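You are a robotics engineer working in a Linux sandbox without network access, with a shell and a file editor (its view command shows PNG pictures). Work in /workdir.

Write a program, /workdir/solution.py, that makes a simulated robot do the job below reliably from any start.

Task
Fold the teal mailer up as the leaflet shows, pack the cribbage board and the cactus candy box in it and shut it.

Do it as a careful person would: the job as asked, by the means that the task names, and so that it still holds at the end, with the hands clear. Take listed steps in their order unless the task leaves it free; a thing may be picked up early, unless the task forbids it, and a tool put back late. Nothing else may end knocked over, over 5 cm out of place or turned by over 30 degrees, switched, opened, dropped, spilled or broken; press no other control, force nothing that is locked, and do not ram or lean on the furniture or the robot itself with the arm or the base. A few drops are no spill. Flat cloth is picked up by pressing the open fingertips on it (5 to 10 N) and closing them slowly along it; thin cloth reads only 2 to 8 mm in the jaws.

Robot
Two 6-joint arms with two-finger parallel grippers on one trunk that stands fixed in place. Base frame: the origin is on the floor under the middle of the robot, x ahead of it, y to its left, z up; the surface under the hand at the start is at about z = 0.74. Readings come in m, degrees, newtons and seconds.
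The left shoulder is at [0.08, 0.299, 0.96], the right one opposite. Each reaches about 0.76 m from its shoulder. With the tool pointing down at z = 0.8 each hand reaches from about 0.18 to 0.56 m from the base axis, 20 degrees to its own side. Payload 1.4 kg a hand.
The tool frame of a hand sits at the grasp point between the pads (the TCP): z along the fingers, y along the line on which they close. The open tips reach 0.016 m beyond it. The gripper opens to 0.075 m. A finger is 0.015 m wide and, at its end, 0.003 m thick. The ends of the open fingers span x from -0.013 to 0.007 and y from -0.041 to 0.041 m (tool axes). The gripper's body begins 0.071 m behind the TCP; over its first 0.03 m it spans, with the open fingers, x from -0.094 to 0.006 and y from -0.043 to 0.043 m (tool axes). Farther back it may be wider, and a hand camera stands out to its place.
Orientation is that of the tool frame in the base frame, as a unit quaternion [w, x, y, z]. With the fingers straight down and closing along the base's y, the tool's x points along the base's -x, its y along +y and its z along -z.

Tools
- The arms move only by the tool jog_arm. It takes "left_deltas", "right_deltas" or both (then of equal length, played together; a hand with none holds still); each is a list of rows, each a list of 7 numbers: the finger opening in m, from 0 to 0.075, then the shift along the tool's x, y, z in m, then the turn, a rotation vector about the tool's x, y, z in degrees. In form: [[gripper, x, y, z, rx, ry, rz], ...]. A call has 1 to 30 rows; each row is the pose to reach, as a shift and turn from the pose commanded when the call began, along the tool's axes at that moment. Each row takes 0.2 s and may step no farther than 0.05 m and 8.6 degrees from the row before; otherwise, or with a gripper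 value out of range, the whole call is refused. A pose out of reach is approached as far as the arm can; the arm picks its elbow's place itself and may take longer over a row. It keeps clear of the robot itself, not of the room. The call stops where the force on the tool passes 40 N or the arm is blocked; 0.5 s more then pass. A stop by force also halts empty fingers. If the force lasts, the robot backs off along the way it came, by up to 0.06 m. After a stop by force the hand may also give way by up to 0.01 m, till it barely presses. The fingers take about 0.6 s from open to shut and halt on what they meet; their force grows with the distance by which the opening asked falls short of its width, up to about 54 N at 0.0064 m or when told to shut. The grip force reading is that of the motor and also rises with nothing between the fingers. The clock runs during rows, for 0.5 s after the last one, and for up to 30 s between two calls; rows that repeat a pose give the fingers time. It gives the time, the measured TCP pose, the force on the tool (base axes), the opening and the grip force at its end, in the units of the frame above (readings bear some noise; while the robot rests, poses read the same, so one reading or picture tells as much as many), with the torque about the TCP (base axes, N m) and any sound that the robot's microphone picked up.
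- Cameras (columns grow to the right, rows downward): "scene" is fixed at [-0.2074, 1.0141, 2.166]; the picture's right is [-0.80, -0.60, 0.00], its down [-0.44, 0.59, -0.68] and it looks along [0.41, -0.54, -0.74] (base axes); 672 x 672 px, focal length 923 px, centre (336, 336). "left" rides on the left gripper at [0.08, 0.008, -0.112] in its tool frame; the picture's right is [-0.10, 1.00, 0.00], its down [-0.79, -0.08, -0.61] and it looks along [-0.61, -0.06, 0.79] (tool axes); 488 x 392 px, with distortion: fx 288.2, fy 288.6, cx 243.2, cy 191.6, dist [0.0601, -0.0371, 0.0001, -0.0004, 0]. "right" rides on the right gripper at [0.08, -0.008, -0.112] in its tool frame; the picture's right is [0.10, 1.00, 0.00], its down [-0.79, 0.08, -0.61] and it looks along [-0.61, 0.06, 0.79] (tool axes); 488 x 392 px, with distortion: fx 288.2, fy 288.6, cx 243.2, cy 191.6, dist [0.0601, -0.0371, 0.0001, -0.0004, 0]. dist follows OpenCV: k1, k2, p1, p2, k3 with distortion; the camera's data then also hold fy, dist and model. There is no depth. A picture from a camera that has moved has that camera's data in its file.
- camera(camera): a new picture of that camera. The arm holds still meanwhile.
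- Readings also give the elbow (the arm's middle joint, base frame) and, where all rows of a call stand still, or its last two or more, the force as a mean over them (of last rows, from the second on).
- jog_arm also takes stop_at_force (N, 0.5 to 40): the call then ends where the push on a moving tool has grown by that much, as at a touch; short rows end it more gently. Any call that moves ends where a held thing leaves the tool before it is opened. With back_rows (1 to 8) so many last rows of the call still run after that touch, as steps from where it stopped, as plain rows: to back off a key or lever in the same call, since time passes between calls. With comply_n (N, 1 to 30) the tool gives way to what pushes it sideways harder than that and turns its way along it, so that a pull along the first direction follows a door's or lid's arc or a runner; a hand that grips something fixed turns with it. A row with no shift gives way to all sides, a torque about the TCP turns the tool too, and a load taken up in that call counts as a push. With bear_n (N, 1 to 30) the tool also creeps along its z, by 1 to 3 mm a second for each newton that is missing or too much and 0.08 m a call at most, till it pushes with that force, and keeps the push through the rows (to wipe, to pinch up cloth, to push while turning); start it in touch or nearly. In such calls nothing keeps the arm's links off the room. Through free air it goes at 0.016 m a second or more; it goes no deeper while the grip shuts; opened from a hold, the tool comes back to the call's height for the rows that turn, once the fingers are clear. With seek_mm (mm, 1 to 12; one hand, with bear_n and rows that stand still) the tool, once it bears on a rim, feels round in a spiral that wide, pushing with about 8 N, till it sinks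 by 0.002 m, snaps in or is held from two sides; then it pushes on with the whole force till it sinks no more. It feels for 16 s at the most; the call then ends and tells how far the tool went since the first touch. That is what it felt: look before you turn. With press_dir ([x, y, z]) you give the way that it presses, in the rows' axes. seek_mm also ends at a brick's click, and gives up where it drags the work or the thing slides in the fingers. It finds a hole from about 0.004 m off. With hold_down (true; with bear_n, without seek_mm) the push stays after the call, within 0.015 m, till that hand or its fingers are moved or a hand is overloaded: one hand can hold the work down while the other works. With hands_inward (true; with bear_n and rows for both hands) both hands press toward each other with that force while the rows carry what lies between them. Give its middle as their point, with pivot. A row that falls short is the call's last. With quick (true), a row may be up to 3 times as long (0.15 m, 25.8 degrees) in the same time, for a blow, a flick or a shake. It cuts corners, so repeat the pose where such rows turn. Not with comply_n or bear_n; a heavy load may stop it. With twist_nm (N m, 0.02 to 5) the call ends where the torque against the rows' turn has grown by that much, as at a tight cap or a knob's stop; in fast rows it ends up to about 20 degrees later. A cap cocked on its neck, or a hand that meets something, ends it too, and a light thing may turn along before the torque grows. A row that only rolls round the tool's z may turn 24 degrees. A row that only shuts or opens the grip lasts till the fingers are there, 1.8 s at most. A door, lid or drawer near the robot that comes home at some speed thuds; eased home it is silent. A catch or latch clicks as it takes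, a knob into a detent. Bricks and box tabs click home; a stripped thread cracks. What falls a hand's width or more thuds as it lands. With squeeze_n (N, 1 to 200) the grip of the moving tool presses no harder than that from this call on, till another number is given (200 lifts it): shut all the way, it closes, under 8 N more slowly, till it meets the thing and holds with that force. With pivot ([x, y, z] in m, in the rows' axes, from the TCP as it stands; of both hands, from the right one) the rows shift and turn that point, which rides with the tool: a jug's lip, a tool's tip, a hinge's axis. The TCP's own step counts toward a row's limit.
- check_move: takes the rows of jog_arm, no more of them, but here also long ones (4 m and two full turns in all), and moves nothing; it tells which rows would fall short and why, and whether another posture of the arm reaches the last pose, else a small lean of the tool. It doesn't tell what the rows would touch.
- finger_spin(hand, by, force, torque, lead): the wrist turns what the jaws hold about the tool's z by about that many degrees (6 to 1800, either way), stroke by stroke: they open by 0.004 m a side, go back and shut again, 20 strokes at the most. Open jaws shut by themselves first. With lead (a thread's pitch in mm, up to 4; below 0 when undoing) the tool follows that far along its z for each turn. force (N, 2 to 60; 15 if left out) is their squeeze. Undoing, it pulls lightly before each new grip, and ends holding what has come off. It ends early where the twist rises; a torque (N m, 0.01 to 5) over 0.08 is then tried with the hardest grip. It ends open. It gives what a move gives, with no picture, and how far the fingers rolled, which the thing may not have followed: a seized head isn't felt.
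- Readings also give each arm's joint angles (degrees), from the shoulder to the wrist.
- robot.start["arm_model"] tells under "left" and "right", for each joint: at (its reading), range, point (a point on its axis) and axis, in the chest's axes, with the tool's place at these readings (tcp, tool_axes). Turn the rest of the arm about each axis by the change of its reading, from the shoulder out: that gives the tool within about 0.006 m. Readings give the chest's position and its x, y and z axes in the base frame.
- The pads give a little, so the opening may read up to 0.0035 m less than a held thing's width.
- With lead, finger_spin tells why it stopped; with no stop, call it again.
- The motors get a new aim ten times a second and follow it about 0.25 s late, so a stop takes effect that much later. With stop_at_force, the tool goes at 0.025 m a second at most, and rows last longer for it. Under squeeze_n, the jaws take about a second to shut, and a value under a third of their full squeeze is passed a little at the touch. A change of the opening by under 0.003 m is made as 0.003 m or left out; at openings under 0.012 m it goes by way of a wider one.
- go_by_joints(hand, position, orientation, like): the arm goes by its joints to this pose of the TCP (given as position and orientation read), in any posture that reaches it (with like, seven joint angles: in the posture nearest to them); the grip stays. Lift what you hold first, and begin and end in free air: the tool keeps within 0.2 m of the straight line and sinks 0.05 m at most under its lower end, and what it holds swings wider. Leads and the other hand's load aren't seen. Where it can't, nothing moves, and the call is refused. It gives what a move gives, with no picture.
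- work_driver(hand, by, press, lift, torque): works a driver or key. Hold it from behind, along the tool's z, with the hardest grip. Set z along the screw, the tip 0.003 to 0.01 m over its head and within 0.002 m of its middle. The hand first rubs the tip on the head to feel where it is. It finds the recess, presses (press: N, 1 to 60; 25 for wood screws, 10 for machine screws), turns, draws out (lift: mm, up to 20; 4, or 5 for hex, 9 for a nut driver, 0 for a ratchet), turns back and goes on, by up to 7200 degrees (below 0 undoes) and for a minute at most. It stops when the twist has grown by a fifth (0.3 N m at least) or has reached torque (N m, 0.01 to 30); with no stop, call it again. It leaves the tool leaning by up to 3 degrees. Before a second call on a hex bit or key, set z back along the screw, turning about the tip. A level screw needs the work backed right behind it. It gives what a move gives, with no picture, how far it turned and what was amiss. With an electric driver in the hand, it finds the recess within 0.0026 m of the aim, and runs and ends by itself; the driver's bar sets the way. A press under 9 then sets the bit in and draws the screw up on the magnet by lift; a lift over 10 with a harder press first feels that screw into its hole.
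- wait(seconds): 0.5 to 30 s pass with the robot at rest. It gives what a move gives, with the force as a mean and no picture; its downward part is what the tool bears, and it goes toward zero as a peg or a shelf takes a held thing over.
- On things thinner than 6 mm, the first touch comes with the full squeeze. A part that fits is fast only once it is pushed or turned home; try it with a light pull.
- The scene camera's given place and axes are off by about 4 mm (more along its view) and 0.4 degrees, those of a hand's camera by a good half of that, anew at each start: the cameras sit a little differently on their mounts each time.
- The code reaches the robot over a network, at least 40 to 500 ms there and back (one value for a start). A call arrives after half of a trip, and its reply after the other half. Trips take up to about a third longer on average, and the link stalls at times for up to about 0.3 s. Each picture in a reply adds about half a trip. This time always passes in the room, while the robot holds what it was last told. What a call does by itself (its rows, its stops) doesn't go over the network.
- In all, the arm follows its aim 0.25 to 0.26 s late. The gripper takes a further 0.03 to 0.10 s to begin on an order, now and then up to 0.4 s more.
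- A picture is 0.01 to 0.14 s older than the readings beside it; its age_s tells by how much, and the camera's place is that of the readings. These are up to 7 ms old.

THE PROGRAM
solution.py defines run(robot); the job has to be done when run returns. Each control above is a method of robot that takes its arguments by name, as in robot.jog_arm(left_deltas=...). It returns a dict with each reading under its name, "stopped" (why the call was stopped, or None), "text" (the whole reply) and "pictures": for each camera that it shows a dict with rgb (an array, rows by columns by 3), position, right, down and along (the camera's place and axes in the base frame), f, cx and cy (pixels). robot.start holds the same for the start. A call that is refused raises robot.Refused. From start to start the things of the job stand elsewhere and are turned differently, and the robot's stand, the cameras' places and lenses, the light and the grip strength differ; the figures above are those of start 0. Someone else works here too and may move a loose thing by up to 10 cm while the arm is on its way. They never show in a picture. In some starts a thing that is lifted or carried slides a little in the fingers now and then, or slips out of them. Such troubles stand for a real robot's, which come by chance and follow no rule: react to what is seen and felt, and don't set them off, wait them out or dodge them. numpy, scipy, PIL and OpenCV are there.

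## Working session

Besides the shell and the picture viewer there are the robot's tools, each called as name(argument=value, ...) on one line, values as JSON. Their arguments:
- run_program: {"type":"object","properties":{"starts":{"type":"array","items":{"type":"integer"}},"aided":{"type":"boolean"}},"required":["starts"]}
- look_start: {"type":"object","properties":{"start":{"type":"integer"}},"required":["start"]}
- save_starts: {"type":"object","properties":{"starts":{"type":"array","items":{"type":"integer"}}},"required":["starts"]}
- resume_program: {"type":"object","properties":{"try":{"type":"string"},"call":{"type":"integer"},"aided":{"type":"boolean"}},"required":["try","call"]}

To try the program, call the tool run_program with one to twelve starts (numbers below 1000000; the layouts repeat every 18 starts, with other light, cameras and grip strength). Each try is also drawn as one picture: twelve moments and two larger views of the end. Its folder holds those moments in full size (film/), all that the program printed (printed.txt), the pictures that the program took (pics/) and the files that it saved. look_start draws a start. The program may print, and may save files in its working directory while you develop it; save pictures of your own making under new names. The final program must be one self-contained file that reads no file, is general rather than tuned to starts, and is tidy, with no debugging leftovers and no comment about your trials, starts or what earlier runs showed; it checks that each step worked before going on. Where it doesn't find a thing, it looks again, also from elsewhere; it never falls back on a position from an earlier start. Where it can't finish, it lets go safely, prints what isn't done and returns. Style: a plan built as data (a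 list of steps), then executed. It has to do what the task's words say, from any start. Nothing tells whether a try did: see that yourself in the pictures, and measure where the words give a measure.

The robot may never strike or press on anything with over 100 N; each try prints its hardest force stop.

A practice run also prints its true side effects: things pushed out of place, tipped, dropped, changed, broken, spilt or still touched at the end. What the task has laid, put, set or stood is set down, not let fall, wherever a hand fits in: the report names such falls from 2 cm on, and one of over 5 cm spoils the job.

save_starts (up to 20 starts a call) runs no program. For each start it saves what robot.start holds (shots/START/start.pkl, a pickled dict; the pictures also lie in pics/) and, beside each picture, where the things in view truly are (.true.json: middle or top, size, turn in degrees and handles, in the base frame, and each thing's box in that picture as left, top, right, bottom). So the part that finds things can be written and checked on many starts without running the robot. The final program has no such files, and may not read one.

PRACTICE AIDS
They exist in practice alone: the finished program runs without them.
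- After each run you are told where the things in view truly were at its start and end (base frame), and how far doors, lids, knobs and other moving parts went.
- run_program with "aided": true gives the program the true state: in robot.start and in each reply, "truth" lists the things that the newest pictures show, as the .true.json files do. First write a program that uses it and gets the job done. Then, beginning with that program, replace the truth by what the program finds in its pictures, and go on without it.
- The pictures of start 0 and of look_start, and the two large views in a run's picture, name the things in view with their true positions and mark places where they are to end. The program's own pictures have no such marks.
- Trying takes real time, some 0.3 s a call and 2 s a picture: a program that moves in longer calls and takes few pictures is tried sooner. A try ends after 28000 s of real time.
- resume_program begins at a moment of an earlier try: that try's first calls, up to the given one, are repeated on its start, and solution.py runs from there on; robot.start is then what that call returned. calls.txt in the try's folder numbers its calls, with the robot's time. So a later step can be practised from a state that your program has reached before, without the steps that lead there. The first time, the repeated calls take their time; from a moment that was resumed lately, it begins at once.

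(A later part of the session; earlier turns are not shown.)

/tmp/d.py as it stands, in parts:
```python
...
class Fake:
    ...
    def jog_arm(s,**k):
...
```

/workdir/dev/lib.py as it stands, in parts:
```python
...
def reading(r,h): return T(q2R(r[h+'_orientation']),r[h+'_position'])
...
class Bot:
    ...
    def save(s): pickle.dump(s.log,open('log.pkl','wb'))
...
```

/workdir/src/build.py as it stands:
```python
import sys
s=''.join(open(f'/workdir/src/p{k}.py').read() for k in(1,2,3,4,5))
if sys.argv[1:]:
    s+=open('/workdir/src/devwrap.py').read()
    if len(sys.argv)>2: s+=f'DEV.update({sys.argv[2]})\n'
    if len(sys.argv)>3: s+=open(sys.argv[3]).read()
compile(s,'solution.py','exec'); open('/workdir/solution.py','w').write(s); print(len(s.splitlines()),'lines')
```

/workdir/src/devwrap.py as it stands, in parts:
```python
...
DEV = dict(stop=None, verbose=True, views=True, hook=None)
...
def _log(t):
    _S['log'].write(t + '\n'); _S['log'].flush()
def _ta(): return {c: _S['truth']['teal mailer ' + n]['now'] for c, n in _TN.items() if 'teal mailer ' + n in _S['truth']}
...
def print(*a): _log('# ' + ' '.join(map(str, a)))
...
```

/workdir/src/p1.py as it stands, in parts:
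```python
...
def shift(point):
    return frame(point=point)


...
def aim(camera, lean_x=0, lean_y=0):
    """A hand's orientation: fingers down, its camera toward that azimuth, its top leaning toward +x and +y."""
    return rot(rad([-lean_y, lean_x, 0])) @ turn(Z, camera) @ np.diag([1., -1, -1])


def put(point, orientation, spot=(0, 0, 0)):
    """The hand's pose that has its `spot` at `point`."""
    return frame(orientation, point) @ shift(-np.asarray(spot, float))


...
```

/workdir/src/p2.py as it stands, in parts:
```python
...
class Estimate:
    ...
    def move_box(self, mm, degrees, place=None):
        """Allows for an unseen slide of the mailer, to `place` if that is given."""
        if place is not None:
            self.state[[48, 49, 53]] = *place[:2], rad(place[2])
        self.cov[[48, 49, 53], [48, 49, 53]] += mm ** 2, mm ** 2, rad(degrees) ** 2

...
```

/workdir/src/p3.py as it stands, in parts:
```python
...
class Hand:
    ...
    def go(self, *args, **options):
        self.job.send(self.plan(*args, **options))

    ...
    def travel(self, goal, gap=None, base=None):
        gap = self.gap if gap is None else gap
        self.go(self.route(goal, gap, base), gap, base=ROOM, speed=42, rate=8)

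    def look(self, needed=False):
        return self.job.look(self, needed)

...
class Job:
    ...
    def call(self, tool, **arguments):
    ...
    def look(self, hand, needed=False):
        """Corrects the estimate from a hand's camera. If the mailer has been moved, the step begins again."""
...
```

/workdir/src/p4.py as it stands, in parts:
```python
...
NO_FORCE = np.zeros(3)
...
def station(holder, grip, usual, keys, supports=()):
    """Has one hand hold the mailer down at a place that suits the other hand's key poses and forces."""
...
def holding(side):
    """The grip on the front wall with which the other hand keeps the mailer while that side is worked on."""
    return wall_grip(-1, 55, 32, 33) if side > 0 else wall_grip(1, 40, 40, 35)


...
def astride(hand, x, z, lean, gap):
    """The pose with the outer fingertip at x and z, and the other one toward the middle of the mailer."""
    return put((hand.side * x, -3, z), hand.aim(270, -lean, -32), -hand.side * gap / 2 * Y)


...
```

```bash
cd /workdir && F='^[0-9]+ (rest|clear_hands|carry|station|take_hold)|held thing'; W=220 ./lg 111_start11 618 705 | grep -vE "$F" | sed -E 's/ (lbe|lfe|rbe|rfe|fr|ba|rt|ri|lw|rw|fl)=[-0-9()]+//g' | cut -c1-150; grep -E "^==" runs/111_start11/log.txt | tail -8 | cut -c1-220;  W=170 ./lg 111_start11 39 70 | grep -vE "$F"
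```

```text
618 roll_side |l[-41 -5 54] e[0 1 1] F[-1 -1 2] g49.8/0 lt=99
620 roll_side |l[-39 -3 33] e[0 2 0] F[0 -1 3] g49.8/0 li=32
622 roll_side |l[-39 -2 20] e[0 1 0] F[-1 -1 2] g49.8/1 li=41
624 roll_side |l[-74 -2 18] e[-1 1 -2] F[0 1 -1] g33.6/1 li=55
625 LOOK l 45/55 l[1 -1 0] box[379 34 -94] err[4 6 0] lt=85(99) li=68(55)
629 roll_side |l[-81 -4 20] e[0 -1 0] F[1 1 -1] g17.9/1 lt=77 li=94
631 roll_side |l[-84 -4 20] e[0 0 0] F[0 1 -1] g11.8/4 lt=70 li=107
637 roll_side |l[-85 -4 21] e[-1 -1 1] F[0 0 1] g9.0/24 
639 roll_side |l[-85 -6 11] e[0 -3 -1] F[0 0 0] g12.9/0 
641 roll_side |l[-84 -6 11] e[1 -3 -1] F[0 0 0] g26.3/0 
643 roll_side |l[-88 -27 119] e[-3 -3 -2] F[0 1 2] g26.3/0 
646 LOOK lrs 272/313 l[-1 0 0] r[-1 0 1] box[379 34 -94] err[3 5 0] lt=89(70) li=105(109)
  inspect lo90>90 lt75>89 li105>105 272/313 | lo52>52 lt50>50 li62>62 235/335 | lo20>17 lt3>3 li3>3 242/351
== press the left tab home | call 648 t=708 real=663 cpu=74 chk=87 | box[379 34 -94] err[3 5 0] lt=89(70) li=105(109)
  place [350 20 -90] usual (350, 20, -90) strain 0.00
653 LOOK r 61/75 r[1 -4 -1] box[354 21 -90] err[2 5 0] li=4(0) lo=88 lt=76(70) li=105(109)
655 let_go |r[36 -51 3] e[-4 6 4] F[-1 2 0] g2.5/53 
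657 let_go |r[37 -53 2] e[-4 4 3] F[0 1 0] g29.7/0 
659 let_go |r[81 -54 56] e[0 2 0] F[-1 1 -1] g29.7/0 
660 LOOK r 80/107 r[0 -1 0] box[355 21 -90] err[5 5 0] li=3(0) lo=92(90) lt=76(70) li=105(108)
664 press_tab |l[-80 0 102] e[-1 0 -3] F[0 0 1] 
667 LOOK lrs 319/399 l[0 0 -1] r[-1 -1 0] box[354 21 -90] err[4 5 0] lt=61(70) li=105(108)
  inspect lo90>90 lt75>62 li105>105 317/399 | lo52>73 lt50>47 li62>59 253/344 | lo20>13 lt3>3 li3>3 227/410
669 press_tab |l[-80 1 80] e[0 1 0] F[0 0 1] 
671 press_tab |l[-82 -1 69] e[-2 -1 1] F[0 0 3] 
673 press_tab |l[-81 -3 67] e[-1 -3 0] F[0 -1 18] 
675 press_tab |l[-82 -3 67] e[-2 -3 -1] F[0 -2 21] 
677 press_tab |l[-79 -2 109] e[1 -2 -1] F[0 0 0] M[342 20 -87 0] 
680 LOOK lrs 324/410 l[4 13 0] r[1 -8 0] box[345 25 -87] err[3 5 0] li=2 lt=58(70) li=105(108)
  inspect lo90>90 lt75>59 li105>105 324/413 | lo52>73 lt50>47 li62>59 253/369 | lo20>14 lt3>3 li3>3 231/426
== press the left tab home | call 682 t=749 real=704 cpu=85 chk=93 | box[345 25 -87] err[3 5 0] li=2 lt=58(70) li=105(108)
684 press_tab |l[-77 1 104] e[3 1 -1] F[1 0 0] 
687 LOOK lrs 346/416 l[1 -1 0] r[1 0 0] box[345 26 -87] err[3 6 0] li=2 lt=61(70) li=105(108)
  inspect lo90>90 lt75>61 li105>105 346/417 | lo52>73 lt50>50 li62>62 259/341 | lo20>11 lt3>3 li3>3 227/406
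689 press_tab |l[-80 -2 77] e[0 -2 -3] F[1 0 1] 
691 press_tab |l[-81 0 69] e[-1 0 1] F[2 0 4] 
693 press_tab |l[-81 -2 67] e[-1 -2 -1] F[1 0 18] 
695 press_tab |l[-82 -2 67] e[-2 -2 -1] F[1 -1 24] 
697 press_tab |l[-80 0 111] e[0 0 1] F[0 0 -1] M[335 26 -85 0] 
700 LOOK lrs 322/419 l[5 10 0] r[2 -6 0] box[338 30 -85] err[3 4 0] li=2 lt=58(70) li=105
  inspect lo90>90 lt75>58 li105>105 323/420 | lo52>74 lt50>47 li62>58 256/364 | lo20>11 lt3>3 li3>3 237/429
== press the left tab home | call 702 t=776 real=731 cpu=93 chk=98 | box[338 30 -85] err[3 4 0] li=2 lt=58(70) li=105
704 press_tab |l[-80 0 105] e[0 0 0] F[0 -1 1] 
== roll the left side wall over | call 592 t=656 real=594 cpu=69 chk=78 | box[385 49 -101] err[3 5 -0] fr=89 ba=88 li=3(-0) lfe=91 lbe=84 rfe=90 rbe=90 ro=89 rt=87 ri=91 rw=3
== press the left tab home | call 648 t=708 real=663 cpu=74 chk=87 | box[379 34 -94] err[3 5 0] fr=89 ba=88 lfe=91 lbe=81(90) lo=90 lt=89(70) li=105(109) rfe=90 rbe=90 ro=89 rt=87 ri=91 rw=3
== press the left tab home | call 682 t=749 real=704 cpu=85 chk=93 | box[345 25 -87] err[3 5 -0] fr=89 ba=88 li=2 lfe=91 lbe=83(90) lo=90 lt=58(70) li=105(108) rfe=90 rbe=90 ro=90 rt=87 ri=91
== press the left tab home | call 702 t=776 real=731 cpu=93 chk=98 | box[338 30 -85] err[3 4 0] fr=89 ba=88 li=2 lfe=91 lbe=82(90) lo=90 lt=58(70) li=105 rfe=90 rbe=90 ro=90 rt=87 ri=91
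== press the left tab home | call 722 t=804 real=758 cpu=101 chk=101 | box[331 34 -83] err[3 4 -1] fr=88 ba=88 li=2 lfe=91 lbe=83(90) lo=90 lt=58(70) li=105 rfe=90 rbe=90 ro=90 rt=87 ri=91
== press the left tab home | call 742 t=832 real=781 cpu=109 chk=104 | box[325 38 -81] err[3 5 -1] fr=88 ba=88 lfe=91 lbe=83(90) lo=90 lt=60(70) li=105 rfe=90 rbe=90 ro=90 rt=87 ri=91
== press the left tab home | call 762 t=859 real=807 cpu=118 chk=108 | box[319 39 -79] err[3 5 -1] fr=88 ba=88 lfe=91 lbe=83(90) lo=90 lt=58(70) li=105 rfe=90 rbe=90 ro=90 rt=87 ri=91
== END | call 790 t=892 real=834 cpu=127 chk=112 | box[314 39 -77] err[3 4 -1] fr=88 ba=88 lfe=91 lbe=82(90) lo=89 lt=61(70) li=105 rfe=90 rbe=90 ro=90 rt=87 ri=91
39 ITEM cribb 1v [335 415 30] err[9 7 -1]
== put the candy box aside | call 39 t=40 real=36 cpu=7 chk=4 | box[412 20 -99] err[4 5 0] 
41 approach |r[208 -148 90] e[1 1 1] F[-2 1 0] g75.0/0 
42 ITEM candy 1v [232 -160 91] err[2 3 0]
  CHECK right hand would fall short: row 2, 3, 4 (row 2: the arm would meet the robot's body; short by 0.01 m and 0.0 degrees; no clear posture reaches the last pose from
43 pick_up |r[208 -148 90] e[0 0 0] F[-2 1 0] g75.0/0 
TROUBLE the arm would meet the robot's body
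#   the arm would meet the robot's body
62 LOOK lrs 439/457 l[-2 2 0] r[1 2 0] box[412 20 -99] err[4 5 0] 
  inspect  439/457 |  439/457 |  439/457 |  439/457
== put the candy box aside | call 62 t=61 real=54 cpu=11 chk=7 | box[412 20 -99] err[4 5 0] 
64 approach |r[206 -153 87] e[0 -4 -2] F[0 0 -1] g75.0/0 
65 ITEM candy 1v [231 -159 91] err[1 4 0]
  CHECK right hand would fall short: row 2, 3, 4 (row 2: the arm would meet the robot's body; short by 0.009 m and 0.0 degrees; no clear posture reaches the last pose fro
66 pick_up |r[206 -153 87] e[0 0 0] F[0 0 -1] g75.0/0 
TROUBLE the arm would meet the robot's body
#   the arm would meet the robot's body
```

```bash
cd /workdir && ls runs/111_start11/pics | tail -32 | tr '\n' ' '; python3 - <<'EOF'
from PIL import Image
import glob
fs=sorted(glob.glob('/workdir/runs/111_start11/pics/*left.png'))
sel=[f for f in fs if 620<int(f.split('/')[-1].split('_')[0])<690]
print(sel)
EOF
```

```text
773_scene.json 773_scene.png 784_left.json 784_left.png 785_right.json 785_right.png 786_scene.json 786_scene.png 791_left.json 791_left.png 792_right.json 792_right.png 793_scene.json 793_scene.png 804_left.json 804_left.png 805_right.json 805_right.png 806_scene.json 806_scene.png 811_left.json 811_left.png 812_right.json 812_right.png 813_scene.json 813_scene.png 824_left.json 824_left.png 825_right.json 825_right.png 826_scene.json 826_scene.png ['/workdir/runs/111_start11/pics/633_left.png', '/workdir/runs/111_start11/pics/647_left.png', '/workdir/runs/111_start11/pics/656_left.png', '/workdir/runs/111_start11/pics/661_left.png', '/workdir/runs/111_start11/pics/671_left.png']
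```

```bash
cd /workdir && tail -2 runs/111_start11/calls.txt; python3 - <<'EOF'
from PIL import Image
a=[Image.open(f'/workdir/runs/111_start11/pics/{n}.png').convert('RGB') for n in ('671_left','791_left','792_right')]
W=Image.new('RGB',(488*3,392))
for i,x in enumerate(a): W.paste(x,(488*i,0))
W.save('/workdir/pics/m.png')
EOF
```

```text
789 891.4 s check_move
790 892.4 s jog_arm
```

View /workdir/pics/m.png

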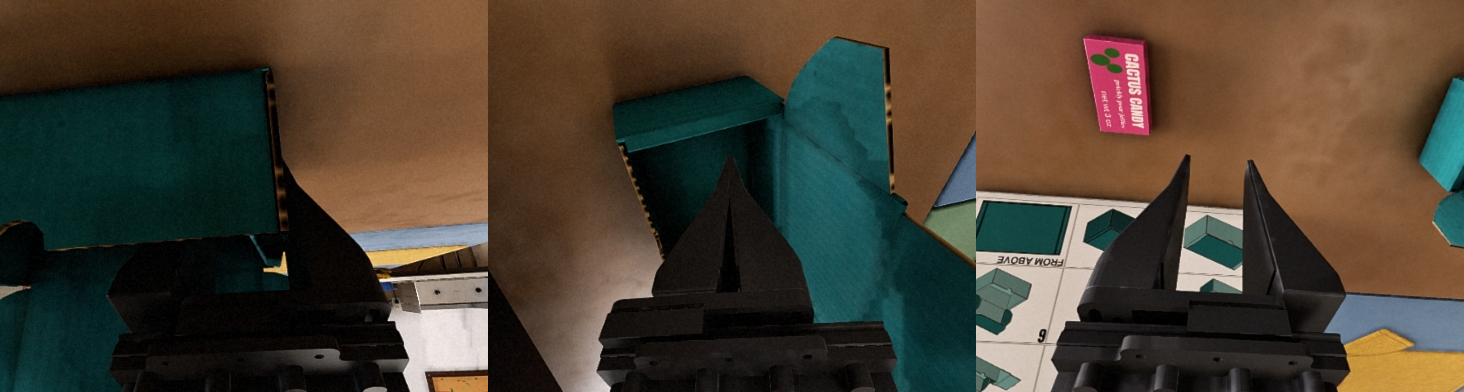

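```bash
cd /workdir && cat > src/h_tab.py <<'EOF'
def _hook(job):
    hand, side = job.left, -1
    def rep(tag):
        t = _ta(); _log(f"   >> {tag} g{hand.opening:.1f} outer {t['left outer']:.1f} top {t['left top']:.1f} inner {t['left inner']:.1f} fr {t['front']:.1f} ba {t['back']:.1f} ears {t['left front ear']:.1f} {t['left back ear']:.1f} {job.sounds}")
    hand.contact = np.zeros(3)
    for x, y, lean, ly in ((76, 0, 0, -20), (80, -25, 0, -20), (80, 15, 0, -20), (80, -5, 0, -5)):
        def over(z): return put((side * x, y, z), hand.aim(180, lean, ly))
        hand.travel(over(100), 0); job.estimate.move_box(5, 2); hand.look(); rep(f'x{x} y{y} before')
        hand.go(over(80)); hand.go(over(68), speed=6, hold=0, learn=False)
        for force in (8, 16):
            hand.go(force=-force * Z, hold=2); rep(f'{force} N')
        hand.go(over(100), force=NO_FORCE)
        if 'click' in job.sounds: break
    else:
        hand.travel(shift(75 * Z) @ astride(hand, 84.5, 20, 0, 0), 28); job.estimate.move_box(5, 2); hand.look()
        hand.go(astride(hand, 84.5, 20, 0, 0), speed=12); rep('astride')
        job.robot.jog_arm(left_deltas=[[0, 0, 0, 0, 0, 0, 0]] * 6, squeeze_n=3); hand.gap = 0; hand.go(gap=0); rep('squeezed')
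        for z, lean in ((20, -4), (16, 4), (12, 0)):
            hand.go(astride(hand, 84.5, z, lean, 0), speed=3, rate=2); rep('wiggle')
        hand.go(gap=26, hold=2); rep('open')
DEV['hook'] = _hook
EOF
python3 src/build.py dev "halt=4" src/h_tab.py
```

```text
2440 lines
```

resume_program(try="111_start11", call=682, aided=true)

```text
start 11: the program ran to its end; ended at 802 s after 56 calls; force stops 0; side effects: none; picture: runs/112_start11/film.png
truly, at the start (base frame, m): teal mailer middle [0.408, 0.015, 0.741], turned -99.0 degrees; cribbage board middle [0.529, 0.264, 0.748], turned 51.0 degrees; teal mailer inside top [0.412, 0.014, 0.743], turned -99.0 degrees; cactus candy box middle [0.23, -0.163, 0.749], turned 91.0 degrees; teal mailer right front ear middle [0.31, -0.079, 0.741], turned to -0.0 degrees (shut 90.0, open 0.0); teal mailer right outer wall middle [0.389, -0.104, 0.741], turned to -0.0 degrees (shut 90.0, open 0.0); teal mailer right wall top middle [0.383, -0.138, 0.741], turned to -0.0 degrees (shut 90.0, open 0.0); teal mailer right inner wall middle [0.378, -0.172, 0.741], turned to -0.0 degrees (shut 90.0, open 0.0); teal mailer front wall middle [0.326, 0.028, 0.741], turned to 0.0 degrees (shut 90.0, open 0.0); teal mailer right back ear middle [0.471, -0.104, 0.741], turned to 0.0 degrees (shut 90.0, open 0.0); teal mailer back wall middle [0.49, 0.001, 0.741], turned to -0.0 degrees (shut 90.0, open 0.0); teal mailer left front ear middle [0.344, 0.134, 0.741], turned to -0.0 degrees (shut 90.0, open 0.0); teal mailer right lid wing middle [0.554, -0.11, 0.741], turned to 0.0 degrees (shut 90.0, open 0.0); teal mailer left outer wall middle [0.427, 0.133, 0.741], turned to -0.0 degrees (shut 90.0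, open 0.0); teal mailer lid middle [0.57, -0.011, 0.741], turned to -0.0 degrees (shut 90.0, open 0.0); teal mailer left back ear middle [0.505, 0.108, 0.741], turned to 0.0 degrees (shut 90.0, open 0.0)
truly, at the end (base frame, m): teal mailer middle [0.329, 0.029, 0.741], turned -82.0 degrees; cribbage board middle [0.326, 0.408, 0.748], turned 31.0 degrees; cactus candy box middle [0.327, -0.414, 0.749], turned 0.0 degrees; teal mailer left wall top middle [0.317, 0.114, 0.806], turned to 70.2 degrees (shut 90.0, open 0.0); teal mailer left lid wing middle [0.369, 0.136, 0.854], turned to 0.9 degrees (shut 90.0, open 0.0); teal mailer left inner wall middle [0.318, 0.109, 0.776], turned to 106.7 degrees (shut 90.0, open 0.0); teal mailer left outer wall middle [0.317, 0.117, 0.773], turned to 89.7 degrees (shut 90.0, open 0.0); teal mailer left front ear middle [0.289, 0.11, 0.772], turned to 89.5 degrees (shut 90.0, open 0.0); teal mailer lid middle [0.382, 0.036, 0.854], turned to 0.2 degrees (shut 90.0, open 0.0); teal mailer front wall middle [0.278, 0.022, 0.773], turned to 89.8 degrees (shut 90.0, open 0.0); teal mailer back wall middle [0.381, 0.036, 0.773], turned to 88.7 degrees (shut 90.0, open 0.0); teal mailer tuck flap middle [0.384, 0.037, 0.932], turned to -0.0 degrees (shut 90.0, open 0.0); teal mailer right wall top middle [0.34, -0.055, 0.805], turned to 89.4 degrees (shut 90.0, open 0.0); teal mailer right inner wall middle [0.34, -0.051, 0.774], turned to 90.0 degrees (shut 90.0, open 0.0); teal mailer right outer wall middle [0.341, -0.058, 0.773], turned to 89.5 degrees (shut 90.0, open 0.0); teal mailer right lid wing middle [0.395, -0.063, 0.854], turned to 0.8 degrees (shut 90.0, open 0.0)
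truly, parts that move: teal mailer right front ear turns from 90 (shut) to 0 (open) degrees: -0 at the start, -5.1 to 155.3 on the way, 89.4 at the end; teal mailer right outer wall turns from 90 (shut) to 0 (open) degrees: -0 at the start, -0.1 to 90.4 on the way, 89.5 at the end; teal mailer right wall top turns from 90 (shut) to 0 (open) degrees: -0 at the start, -0 to 91.5 on the way, 89.4 at the end; teal mailer right inner wall turns from 90 (shut) to 0 (open) degrees: -0 at the start, -0.1 to 110.1 on the way, 90 at the end; teal mailer front wall turns from 90 (shut) to 0 (open) degrees: 0 at the start, 0 to 138.4 on the way, 89.8 at the end; teal mailer right back ear turns from 90 (shut) to 0 (open) degrees: 0 at the start, -5.7 to 144.9 on the way, 89.4 at the end; teal mailer back wall turns from 90 (shut) to 0 (open) degrees: -0 at the start, -0.1 to 138.5 on the way, 88.7 at the end; teal mailer left front ear turns from 90 (shut) to 0 (open) degrees: -0 at the start, -5.1 to 155.8 on the way, 89.5 at the end
; rep('astride')
    ~~~~~~~^^^^^^^^^^^^^^^^^^^^^^^^^^^^^^^^^^^^^^^^^
  File "solution.py", line 916, in go
    self.job.send(self.plan(*args, **options))
    ~~~~~~~~~~~~~^^^^^^^^^^^^^^^^^^^^^^^^^^^^^
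  File "solution.py", line 2308, in _send
    _send0(job, *plans)
    ~~~~~~^^^^^^^^^^^^^
  File "solution.py", line 1073, in send
    reply = self.play(batch)
  File "solution.py", line 1053, in play
    self.give_up(objection.group(1))
    ~~~~~~~~~~~~^^^^^^^^^^^^^^^^^^^^
  File "solution.py", line 1041, in give_up
    raise Trouble(why)
<run_path>.Trouble: the arm would meet the robot's body

box[332 35 -82] err[3 6 -0] fr=90 ba=88 lfe=92(90) lbe=83(90) lo=90 lt=58(70) li=105 rfe=90 rbe=90 ro=90 rt=87 ri=91
```

```bash
cd /workdir && grep -E ">>|TROUBLE|!|_hook" runs/112_start11/log.txt | sed -E 's/_hook:[0-9]+//' | cut -c1-120 | head -60
```

```text
  684  |l[-75 1 98] e[1 1 -2] F[-0 0 0] M[342 20 -87 0] fr=90 ba=89 lfe=90 lbe=90 lo=90 lt=70 li=108 rfe=89 rbe=89 ro=90
   >> x76 y0 before g0.0 outer 89.8 top 70.1 inner 107.7 fr 89.8 ba 88.7 ears 89.5 89.5 
  687  |l[-75 -1 78] e[1 -1 -2] F[-0 0 0] 
  689  |l[-77 -1 68] e[-1 -1 -0] F[-1 -0 0] 
  691  |l[-77 -3 66] e[-1 -3 -2] F[1 -1 10] 
   >> 8 N g0.0 outer 89.8 top 69.8 inner 107.9 fr 89.8 ba 88.7 ears 89.5 89.5 
  693  |l[-78 -3 66] e[-2 -3 -2] F[1 -1 18] 
   >> 16 N g0.0 outer 89.8 top 70.1 inner 107.7 fr 89.8 ba 88.7 ears 89.5 89.5 
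  695  |l[-77 -0 100] e[-1 -0 0] F[0 -1 -0] M[337 26 -85 0] 
  697  |l[-82 -23 100] e[-2 2 -0] F[1 1 -0] 
   >> x80 y-25 before g0.0 outer 89.8 top 69.8 inner 107.9 fr 89.8 ba 88.7 ears 89.5 89.5 
  700  |l[-80 -25 81] e[-0 -0 1] F[-0 1 0] 
  702  |l[-81 -26 70] e[-1 -1 2] F[0 -1 1] 
  704  |l[-81 -27 68] e[-1 -2 0] F[-1 0 9] 
   >> 8 N g0.0 outer 89.8 top 70.4 inner 107.1 fr 89.8 ba 88.7 ears 89.5 89.5 
  706  |l[-82 -27 68] e[-2 -2 -0] F[-1 -2 20] 
   >> 16 N g0.0 outer 89.7 top 70.9 inner 106.6 fr 89.8 ba 88.7 ears 89.5 89.5 
  708  |l[-78 -26 99] e[2 -1 -1] F[-0 0 -1] M[332 29 -84 0] 
  710  |l[-83 15 101] e[-3 -0 1] F[-1 -2 -0] 
   >> x80 y15 before g0.0 outer 89.7 top 70.2 inner 107.2 fr 89.8 ba 88.7 ears 89.5 89.5 
  713  |l[-80 15 80] e[-0 -0 0] F[-1 -0 1] 
  715  |l[-80 15 69] e[-0 -0 1] F[0 -1 2] 
  717  |l[-80 13 68] e[-0 -2 0] F[-0 -1 9] 
   >> 8 N g0.0 outer 89.7 top 70.6 inner 106.7 fr 89.8 ba 88.7 ears 89.5 89.5 
  719  |l[-81 12 68] e[-1 -3 -0] F[-2 -1 18] 
   >> 16 N g0.0 outer 89.7 top 70.9 inner 106.4 fr 89.8 ba 88.7 ears 89.5 89.5 
  721  |l[-78 15 100] e[2 -0 0] F[0 -0 -1] M[329 29 -82 0] 
  723  |l[-81 -5 101] e[-1 -0 1] F[-2 -1 0] 
   >> x80 y-5 before g0.0 outer 89.7 top 70.2 inner 106.9 fr 89.8 ba 88.7 ears 89.5 89.5 
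  726  |l[-79 -5 80] e[1 0 -0] F[0 -0 1] 
  728  |l[-80 -6 69] e[-0 -1 1] F[-1 0 1] 
  730  |l[-80 -6 69] e[-0 -1 1] F[1 -0 13] 
   >> 8 N g0.0 outer 89.7 top 70.8 inner 106.3 fr 89.8 ba 88.7 ears 89.5 89.5 
  732  |l[-80 -7 68] e[-0 -2 0] F[0 -0 21] 
   >> 16 N g0.0 outer 89.7 top 71.0 inner 105.9 fr 89.8 ba 88.7 ears 89.5 89.5 
  734  |l[-79 -7 99] e[1 -2 -1] F[-1 0 0] 
  736  |l[-85 -4 96] e[-1 -1 1] F[-0 -0 1] g28.0/0 
  738  |l[-85 -2 95] e[0 0 0] F[-0 -0 1] g28.0/0 
  File "solution.py", line 2435, in _hook
```

```bash
cd /workdir && cat > src/h_tab.py <<'EOF'
def _hook(job):
    hand, side = job.left, -1
    def rep(tag):
        t = _ta(); _log(f"   >> {tag} g{hand.opening:.1f}/{job.reading['left_finger_force']:.0f} outer {t['left outer']:.1f} top {t['left top']:.1f} inner {t['left inner']:.1f} {job.sounds}")
    hand.contact = np.zeros(3)
    station(job.right, holding(side), (380, 30, -95), [(astride(hand, 84.5, 12, 0, 0), NO_FORCE)])
    hand.travel(shift(75 * Z) @ astride(hand, 84.5, 20, 0, 0), 28); job.estimate.move_box(5, 2); hand.look()
    hand.go(astride(hand, 84.5, 20, 0, 0), speed=12); rep('astride')
    for n in (2, 4, 8):
        job.call('jog_arm', left_deltas=[[hand.gap / 1000, 0, 0, 0, 0, 0, 0]], squeeze_n=n)
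        hand.go(gap=0, hold=8); rep(f'squeezed {n}')
        for z, lean in ((20, -4), (16, 4), (12, 0)):
            hand.go(astride(hand, 84.5, z, lean, 0), speed=3, rate=2); rep('wiggle')
        hand.go(gap=26, hold=2); rep('open')
        hand.go(astride(hand, 84.5, 20, 0, 0), speed=12)
DEV['hook'] = _hook
EOF
python3 src/build.py dev "halt=4" src/h_tab.py
```

```text
2435 lines
```

resume_program(try="111_start11", call=682, aided=true)

```text
start 11: the program ran to its end; ended at 806 s after 60 calls; force stops 0; side effects: prize box front is still touched; picture: runs/113_start11/film.png
truly, at the start (base frame, m): teal mailer middle [0.408, 0.015, 0.741], turned -99.0 degrees; cribbage board middle [0.529, 0.264, 0.748], turned 51.0 degrees; teal mailer inside top [0.412, 0.014, 0.743], turned -99.0 degrees; cactus candy box middle [0.23, -0.163, 0.749], turned 91.0 degrees; teal mailer right front ear middle [0.31, -0.079, 0.741], turned to -0.0 degrees (shut 90.0, open 0.0); teal mailer right outer wall middle [0.389, -0.104, 0.741], turned to -0.0 degrees (shut 90.0, open 0.0); teal mailer right wall top middle [0.383, -0.138, 0.741], turned to -0.0 degrees (shut 90.0, open 0.0); teal mailer right inner wall middle [0.378, -0.172, 0.741], turned to -0.0 degrees (shut 90.0, open 0.0); teal mailer front wall middle [0.326, 0.028, 0.741], turned to 0.0 degrees (shut 90.0, open 0.0); teal mailer right back ear middle [0.471, -0.104, 0.741], turned to 0.0 degrees (shut 90.0, open 0.0); teal mailer back wall middle [0.49, 0.001, 0.741], turned to -0.0 degrees (shut 90.0, open 0.0); teal mailer left front ear middle [0.344, 0.134, 0.741], turned to -0.0 degrees (shut 90.0, open 0.0); teal mailer right lid wing middle [0.554, -0.11, 0.741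], turned to 0.0 degrees (shut 90.0, open 0.0); teal mailer left outer wall middle [0.427, 0.133, 0.741], turned to -0.0 degrees (shut 90.0, open 0.0); teal mailer lid middle [0.57, -0.011, 0.741], turned to -0.0 degrees (shut 90.0, open 0.0); teal mailer left back ear middle [0.505, 0.108, 0.741], turned to 0.0 degrees (shut 90.0, open 0.0)
truly, at the end (base frame, m): teal mailer middle [0.375, 0.026, 0.741], turned -95.0 degrees; cribbage board middle [0.326, 0.408, 0.748], turned 31.0 degrees; teal mailer inside top [0.379, 0.026, 0.743], turned -95.0 degrees; cactus candy box middle [0.327, -0.414, 0.749], turned 0.0 degrees; teal mailer left front ear middle [0.354, 0.113, 0.771], turned to 89.5 degrees (shut 90.0, open 0.0); teal mailer left outer wall middle [0.383, 0.114, 0.773], turned to 89.6 degrees (shut 90.0, open 0.0); teal mailer left inner wall middle [0.382, 0.107, 0.775], turned to 98.7 degrees (shut 90.0, open 0.0); teal mailer left wall top middle [0.382, 0.111, 0.805], turned to 80.5 degrees (shut 90.0, open 0.0); teal mailer left back ear middle [0.411, 0.109, 0.772], turned to 89.4 degrees (shut 90.0, open 0.0); teal mailer front wall middle [0.324, 0.031, 0.773], turned to 90.2 degrees (shut 90.0, open 0.0); teal mailer right wall top middle [0.368, -0.059, 0.805], turned to 89.2 degrees (shut 90.0, open 0.0); teal mailer right inner wall middle [0.368, -0.055, 0.774], turned to 90.2 degrees (shut 90.0, open 0.0); teal mailer right outer wall middle [0.368, -0.062, 0.773], turned to 89.6 degrees (shut 90.0, open 0.0); teal mailer back wall middle [0.427, 0.022, 0.773], turned to 89.2 degrees (shut 90.0, open 0.0); teal mailer left lid wing middle [0.436, 0.121, 0.854], turned to 0.9 degrees (shut 90.0, open 0.0); teal mailer lid middle [0.428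, 0.022, 0.854], turned to 0.1 degrees (shut 90.0, open 0.0)
truly, parts that move: teal mailer right front ear turns from 90 (shut) to 0 (open) degrees: -0 at the start, -0 to -0 on the way, -0 at the end; teal mailer right outer wall turns from 90 (shut) to 0 (open) degrees: -0 at the start, -0 to 89.6 on the way, 89.6 at the end; teal mailer right wall top turns from 90 (shut) to 0 (open) degrees: -0 at the start, -0 to 89.4 on the way, 89.2 at the end; teal mailer right inner wall turns from 90 (shut) to 0 (open) degrees: -0 at the start, -0 to 90.2 on the way, 90.2 at the end; teal mailer front wall turns from 90 (shut) to 0 (open) degrees: 0 at the start, 0 to 90.5 on the way, 90.2 at the end; teal mailer right back ear turns from 90 (shut) to 0 (open) degrees: 0 at the start, 0 to 0 on the way, 0 at the end; teal mailer back wall turns from 90 (shut) to 0 (open) degrees: -0 at the start, -0 to 89.2 on the way, 89.2 at the end; teal mailer left front ear turns from 90 (shut) to 0 (open) degrees: -0 at the start, -0 to 89.9 on the way, 89.5 at the end
box[376 31 -95] err[1 5 0] fr=89 ba=87 lfe=91 lbe=83(89) lo=90 lt=64(80) li=105(99) rfe=90 rbe=90 ro=90 rt=87 ri=91
```

```bash
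cd /workdir && f=$(ls -d runs/11[3-9]_start11 | tail -1); echo $f; grep -E ">>|TROUBLE|!|_hook" $f/log.txt | sed -E 's/_hook:[0-9]+//' | cut -c1-110 | head -60
```

```text
runs/113_start11
  700  |l[-82 -5 94] e[3 -2 -1] F[-1 -1 0] g28.0/0 
  703  |l[-87 -4 20] e[-2 -1 0] F[0 0 0] g28.0/0 
   >> astride g28.0/0 outer 89.7 top 70.0 inner 106.9 
  706  |l[-85 -3 20] e[-1 -0 -0] F[0 1 0] g9.2/4 
   >> squeezed 2 g9.2/4 outer 90.0 top 69.8 inner 110.2 
  708  |l[-84 -3 20] e[1 -0 -0] F[-3 -1 0] g9.2/30 lt=73
   >> wiggle g9.2/30 outer 90.4 top 73.3 inner 106.9 
  710  |l[-84 -2 20] e[0 1 4] F[2 0 3] g9.2/29 
   >> wiggle g9.2/29 outer 89.9 top 71.7 inner 108.5 
  712  |l[-84 -0 19] e[1 3 7] F[-2 -3 8] g8.7/27 M[375 25 -95 0] 
   >> wiggle g8.7/27 outer 89.9 top 73.2 inner 107.0 
  714  |l[-85 -3 11] e[-1 -0 -1] F[-0 -1 -0] g25.8/0 lt=76 li=103
   >> open g25.8/0 outer 89.7 top 75.9 inner 103.3 
  716  |l[-85 -5 14] e[-1 -2 -7] F[-1 0 1] g25.8/0 
  719  |l[-84 -5 14] e[1 -2 -6] F[0 1 -1] g9.0/26 lt=78
   >> squeezed 4 g9.0/26 outer 89.7 top 78.5 inner 101.8 
  721  |l[-84 -6 15] e[-0 -3 -5] F[-2 -1 -1] g9.0/27 
   >> wiggle g9.0/27 outer 90.4 top 79.4 inner 100.9 
  723  |l[-85 -5 15] e[-1 -2 -1] F[3 2 0] g9.0/27 
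   >> wiggle g9.0/27 outer 89.7 top 77.9 inner 102.4 
  725  |l[-84 -5 14] e[1 -3 2] F[-2 -2 1] g8.7/26 
   >> wiggle g8.7/26 outer 89.7 top 79.3 inner 101.1 
  727  |l[-84 -4 14] e[0 -1 2] F[0 -1 1] g25.8/0 li=100
   >> open g25.8/0 outer 89.6 top 79.3 inner 100.0 
  729  |l[-85 -0 20] e[-0 3 0] F[-0 -0 -0] g25.8/0 
    ! {'heard': 'click'}
  732  |l[-85 1 21] e[-0 4 1] F[0 0 -1] g9.0/26 
   >> squeezed 8 g9.0/26 outer 89.7 top 80.3 inner 100.1 click
  734  |l[-84 -0 21] e[-0 3 1] F[-3 -0 -1] g9.2/28 
   >> wiggle g9.2/28 outer 90.4 top 80.8 inner 99.6 click
  736  |l[-85 1 21] e[-0 4 5] F[2 -0 4] g9.2/28 
   >> wiggle g9.2/28 outer 89.7 top 80.5 inner 99.9 click
  738  |l[-84 1 21] e[1 4 9] F[-3 -4 8] g9.0/26 
   >> wiggle g9.0/26 outer 90.1 top 80.7 inner 99.6 click
  740  |l[-84 -4 10] e[0 -1 -2] F[-0 -1 0] g25.8/0 
   >> open g25.8/0 outer 89.6 top 80.5 inner 98.7 click
  742  |l[-84 -5 13] e[0 -2 -7] F[0 0 -0] g25.8/0 
```

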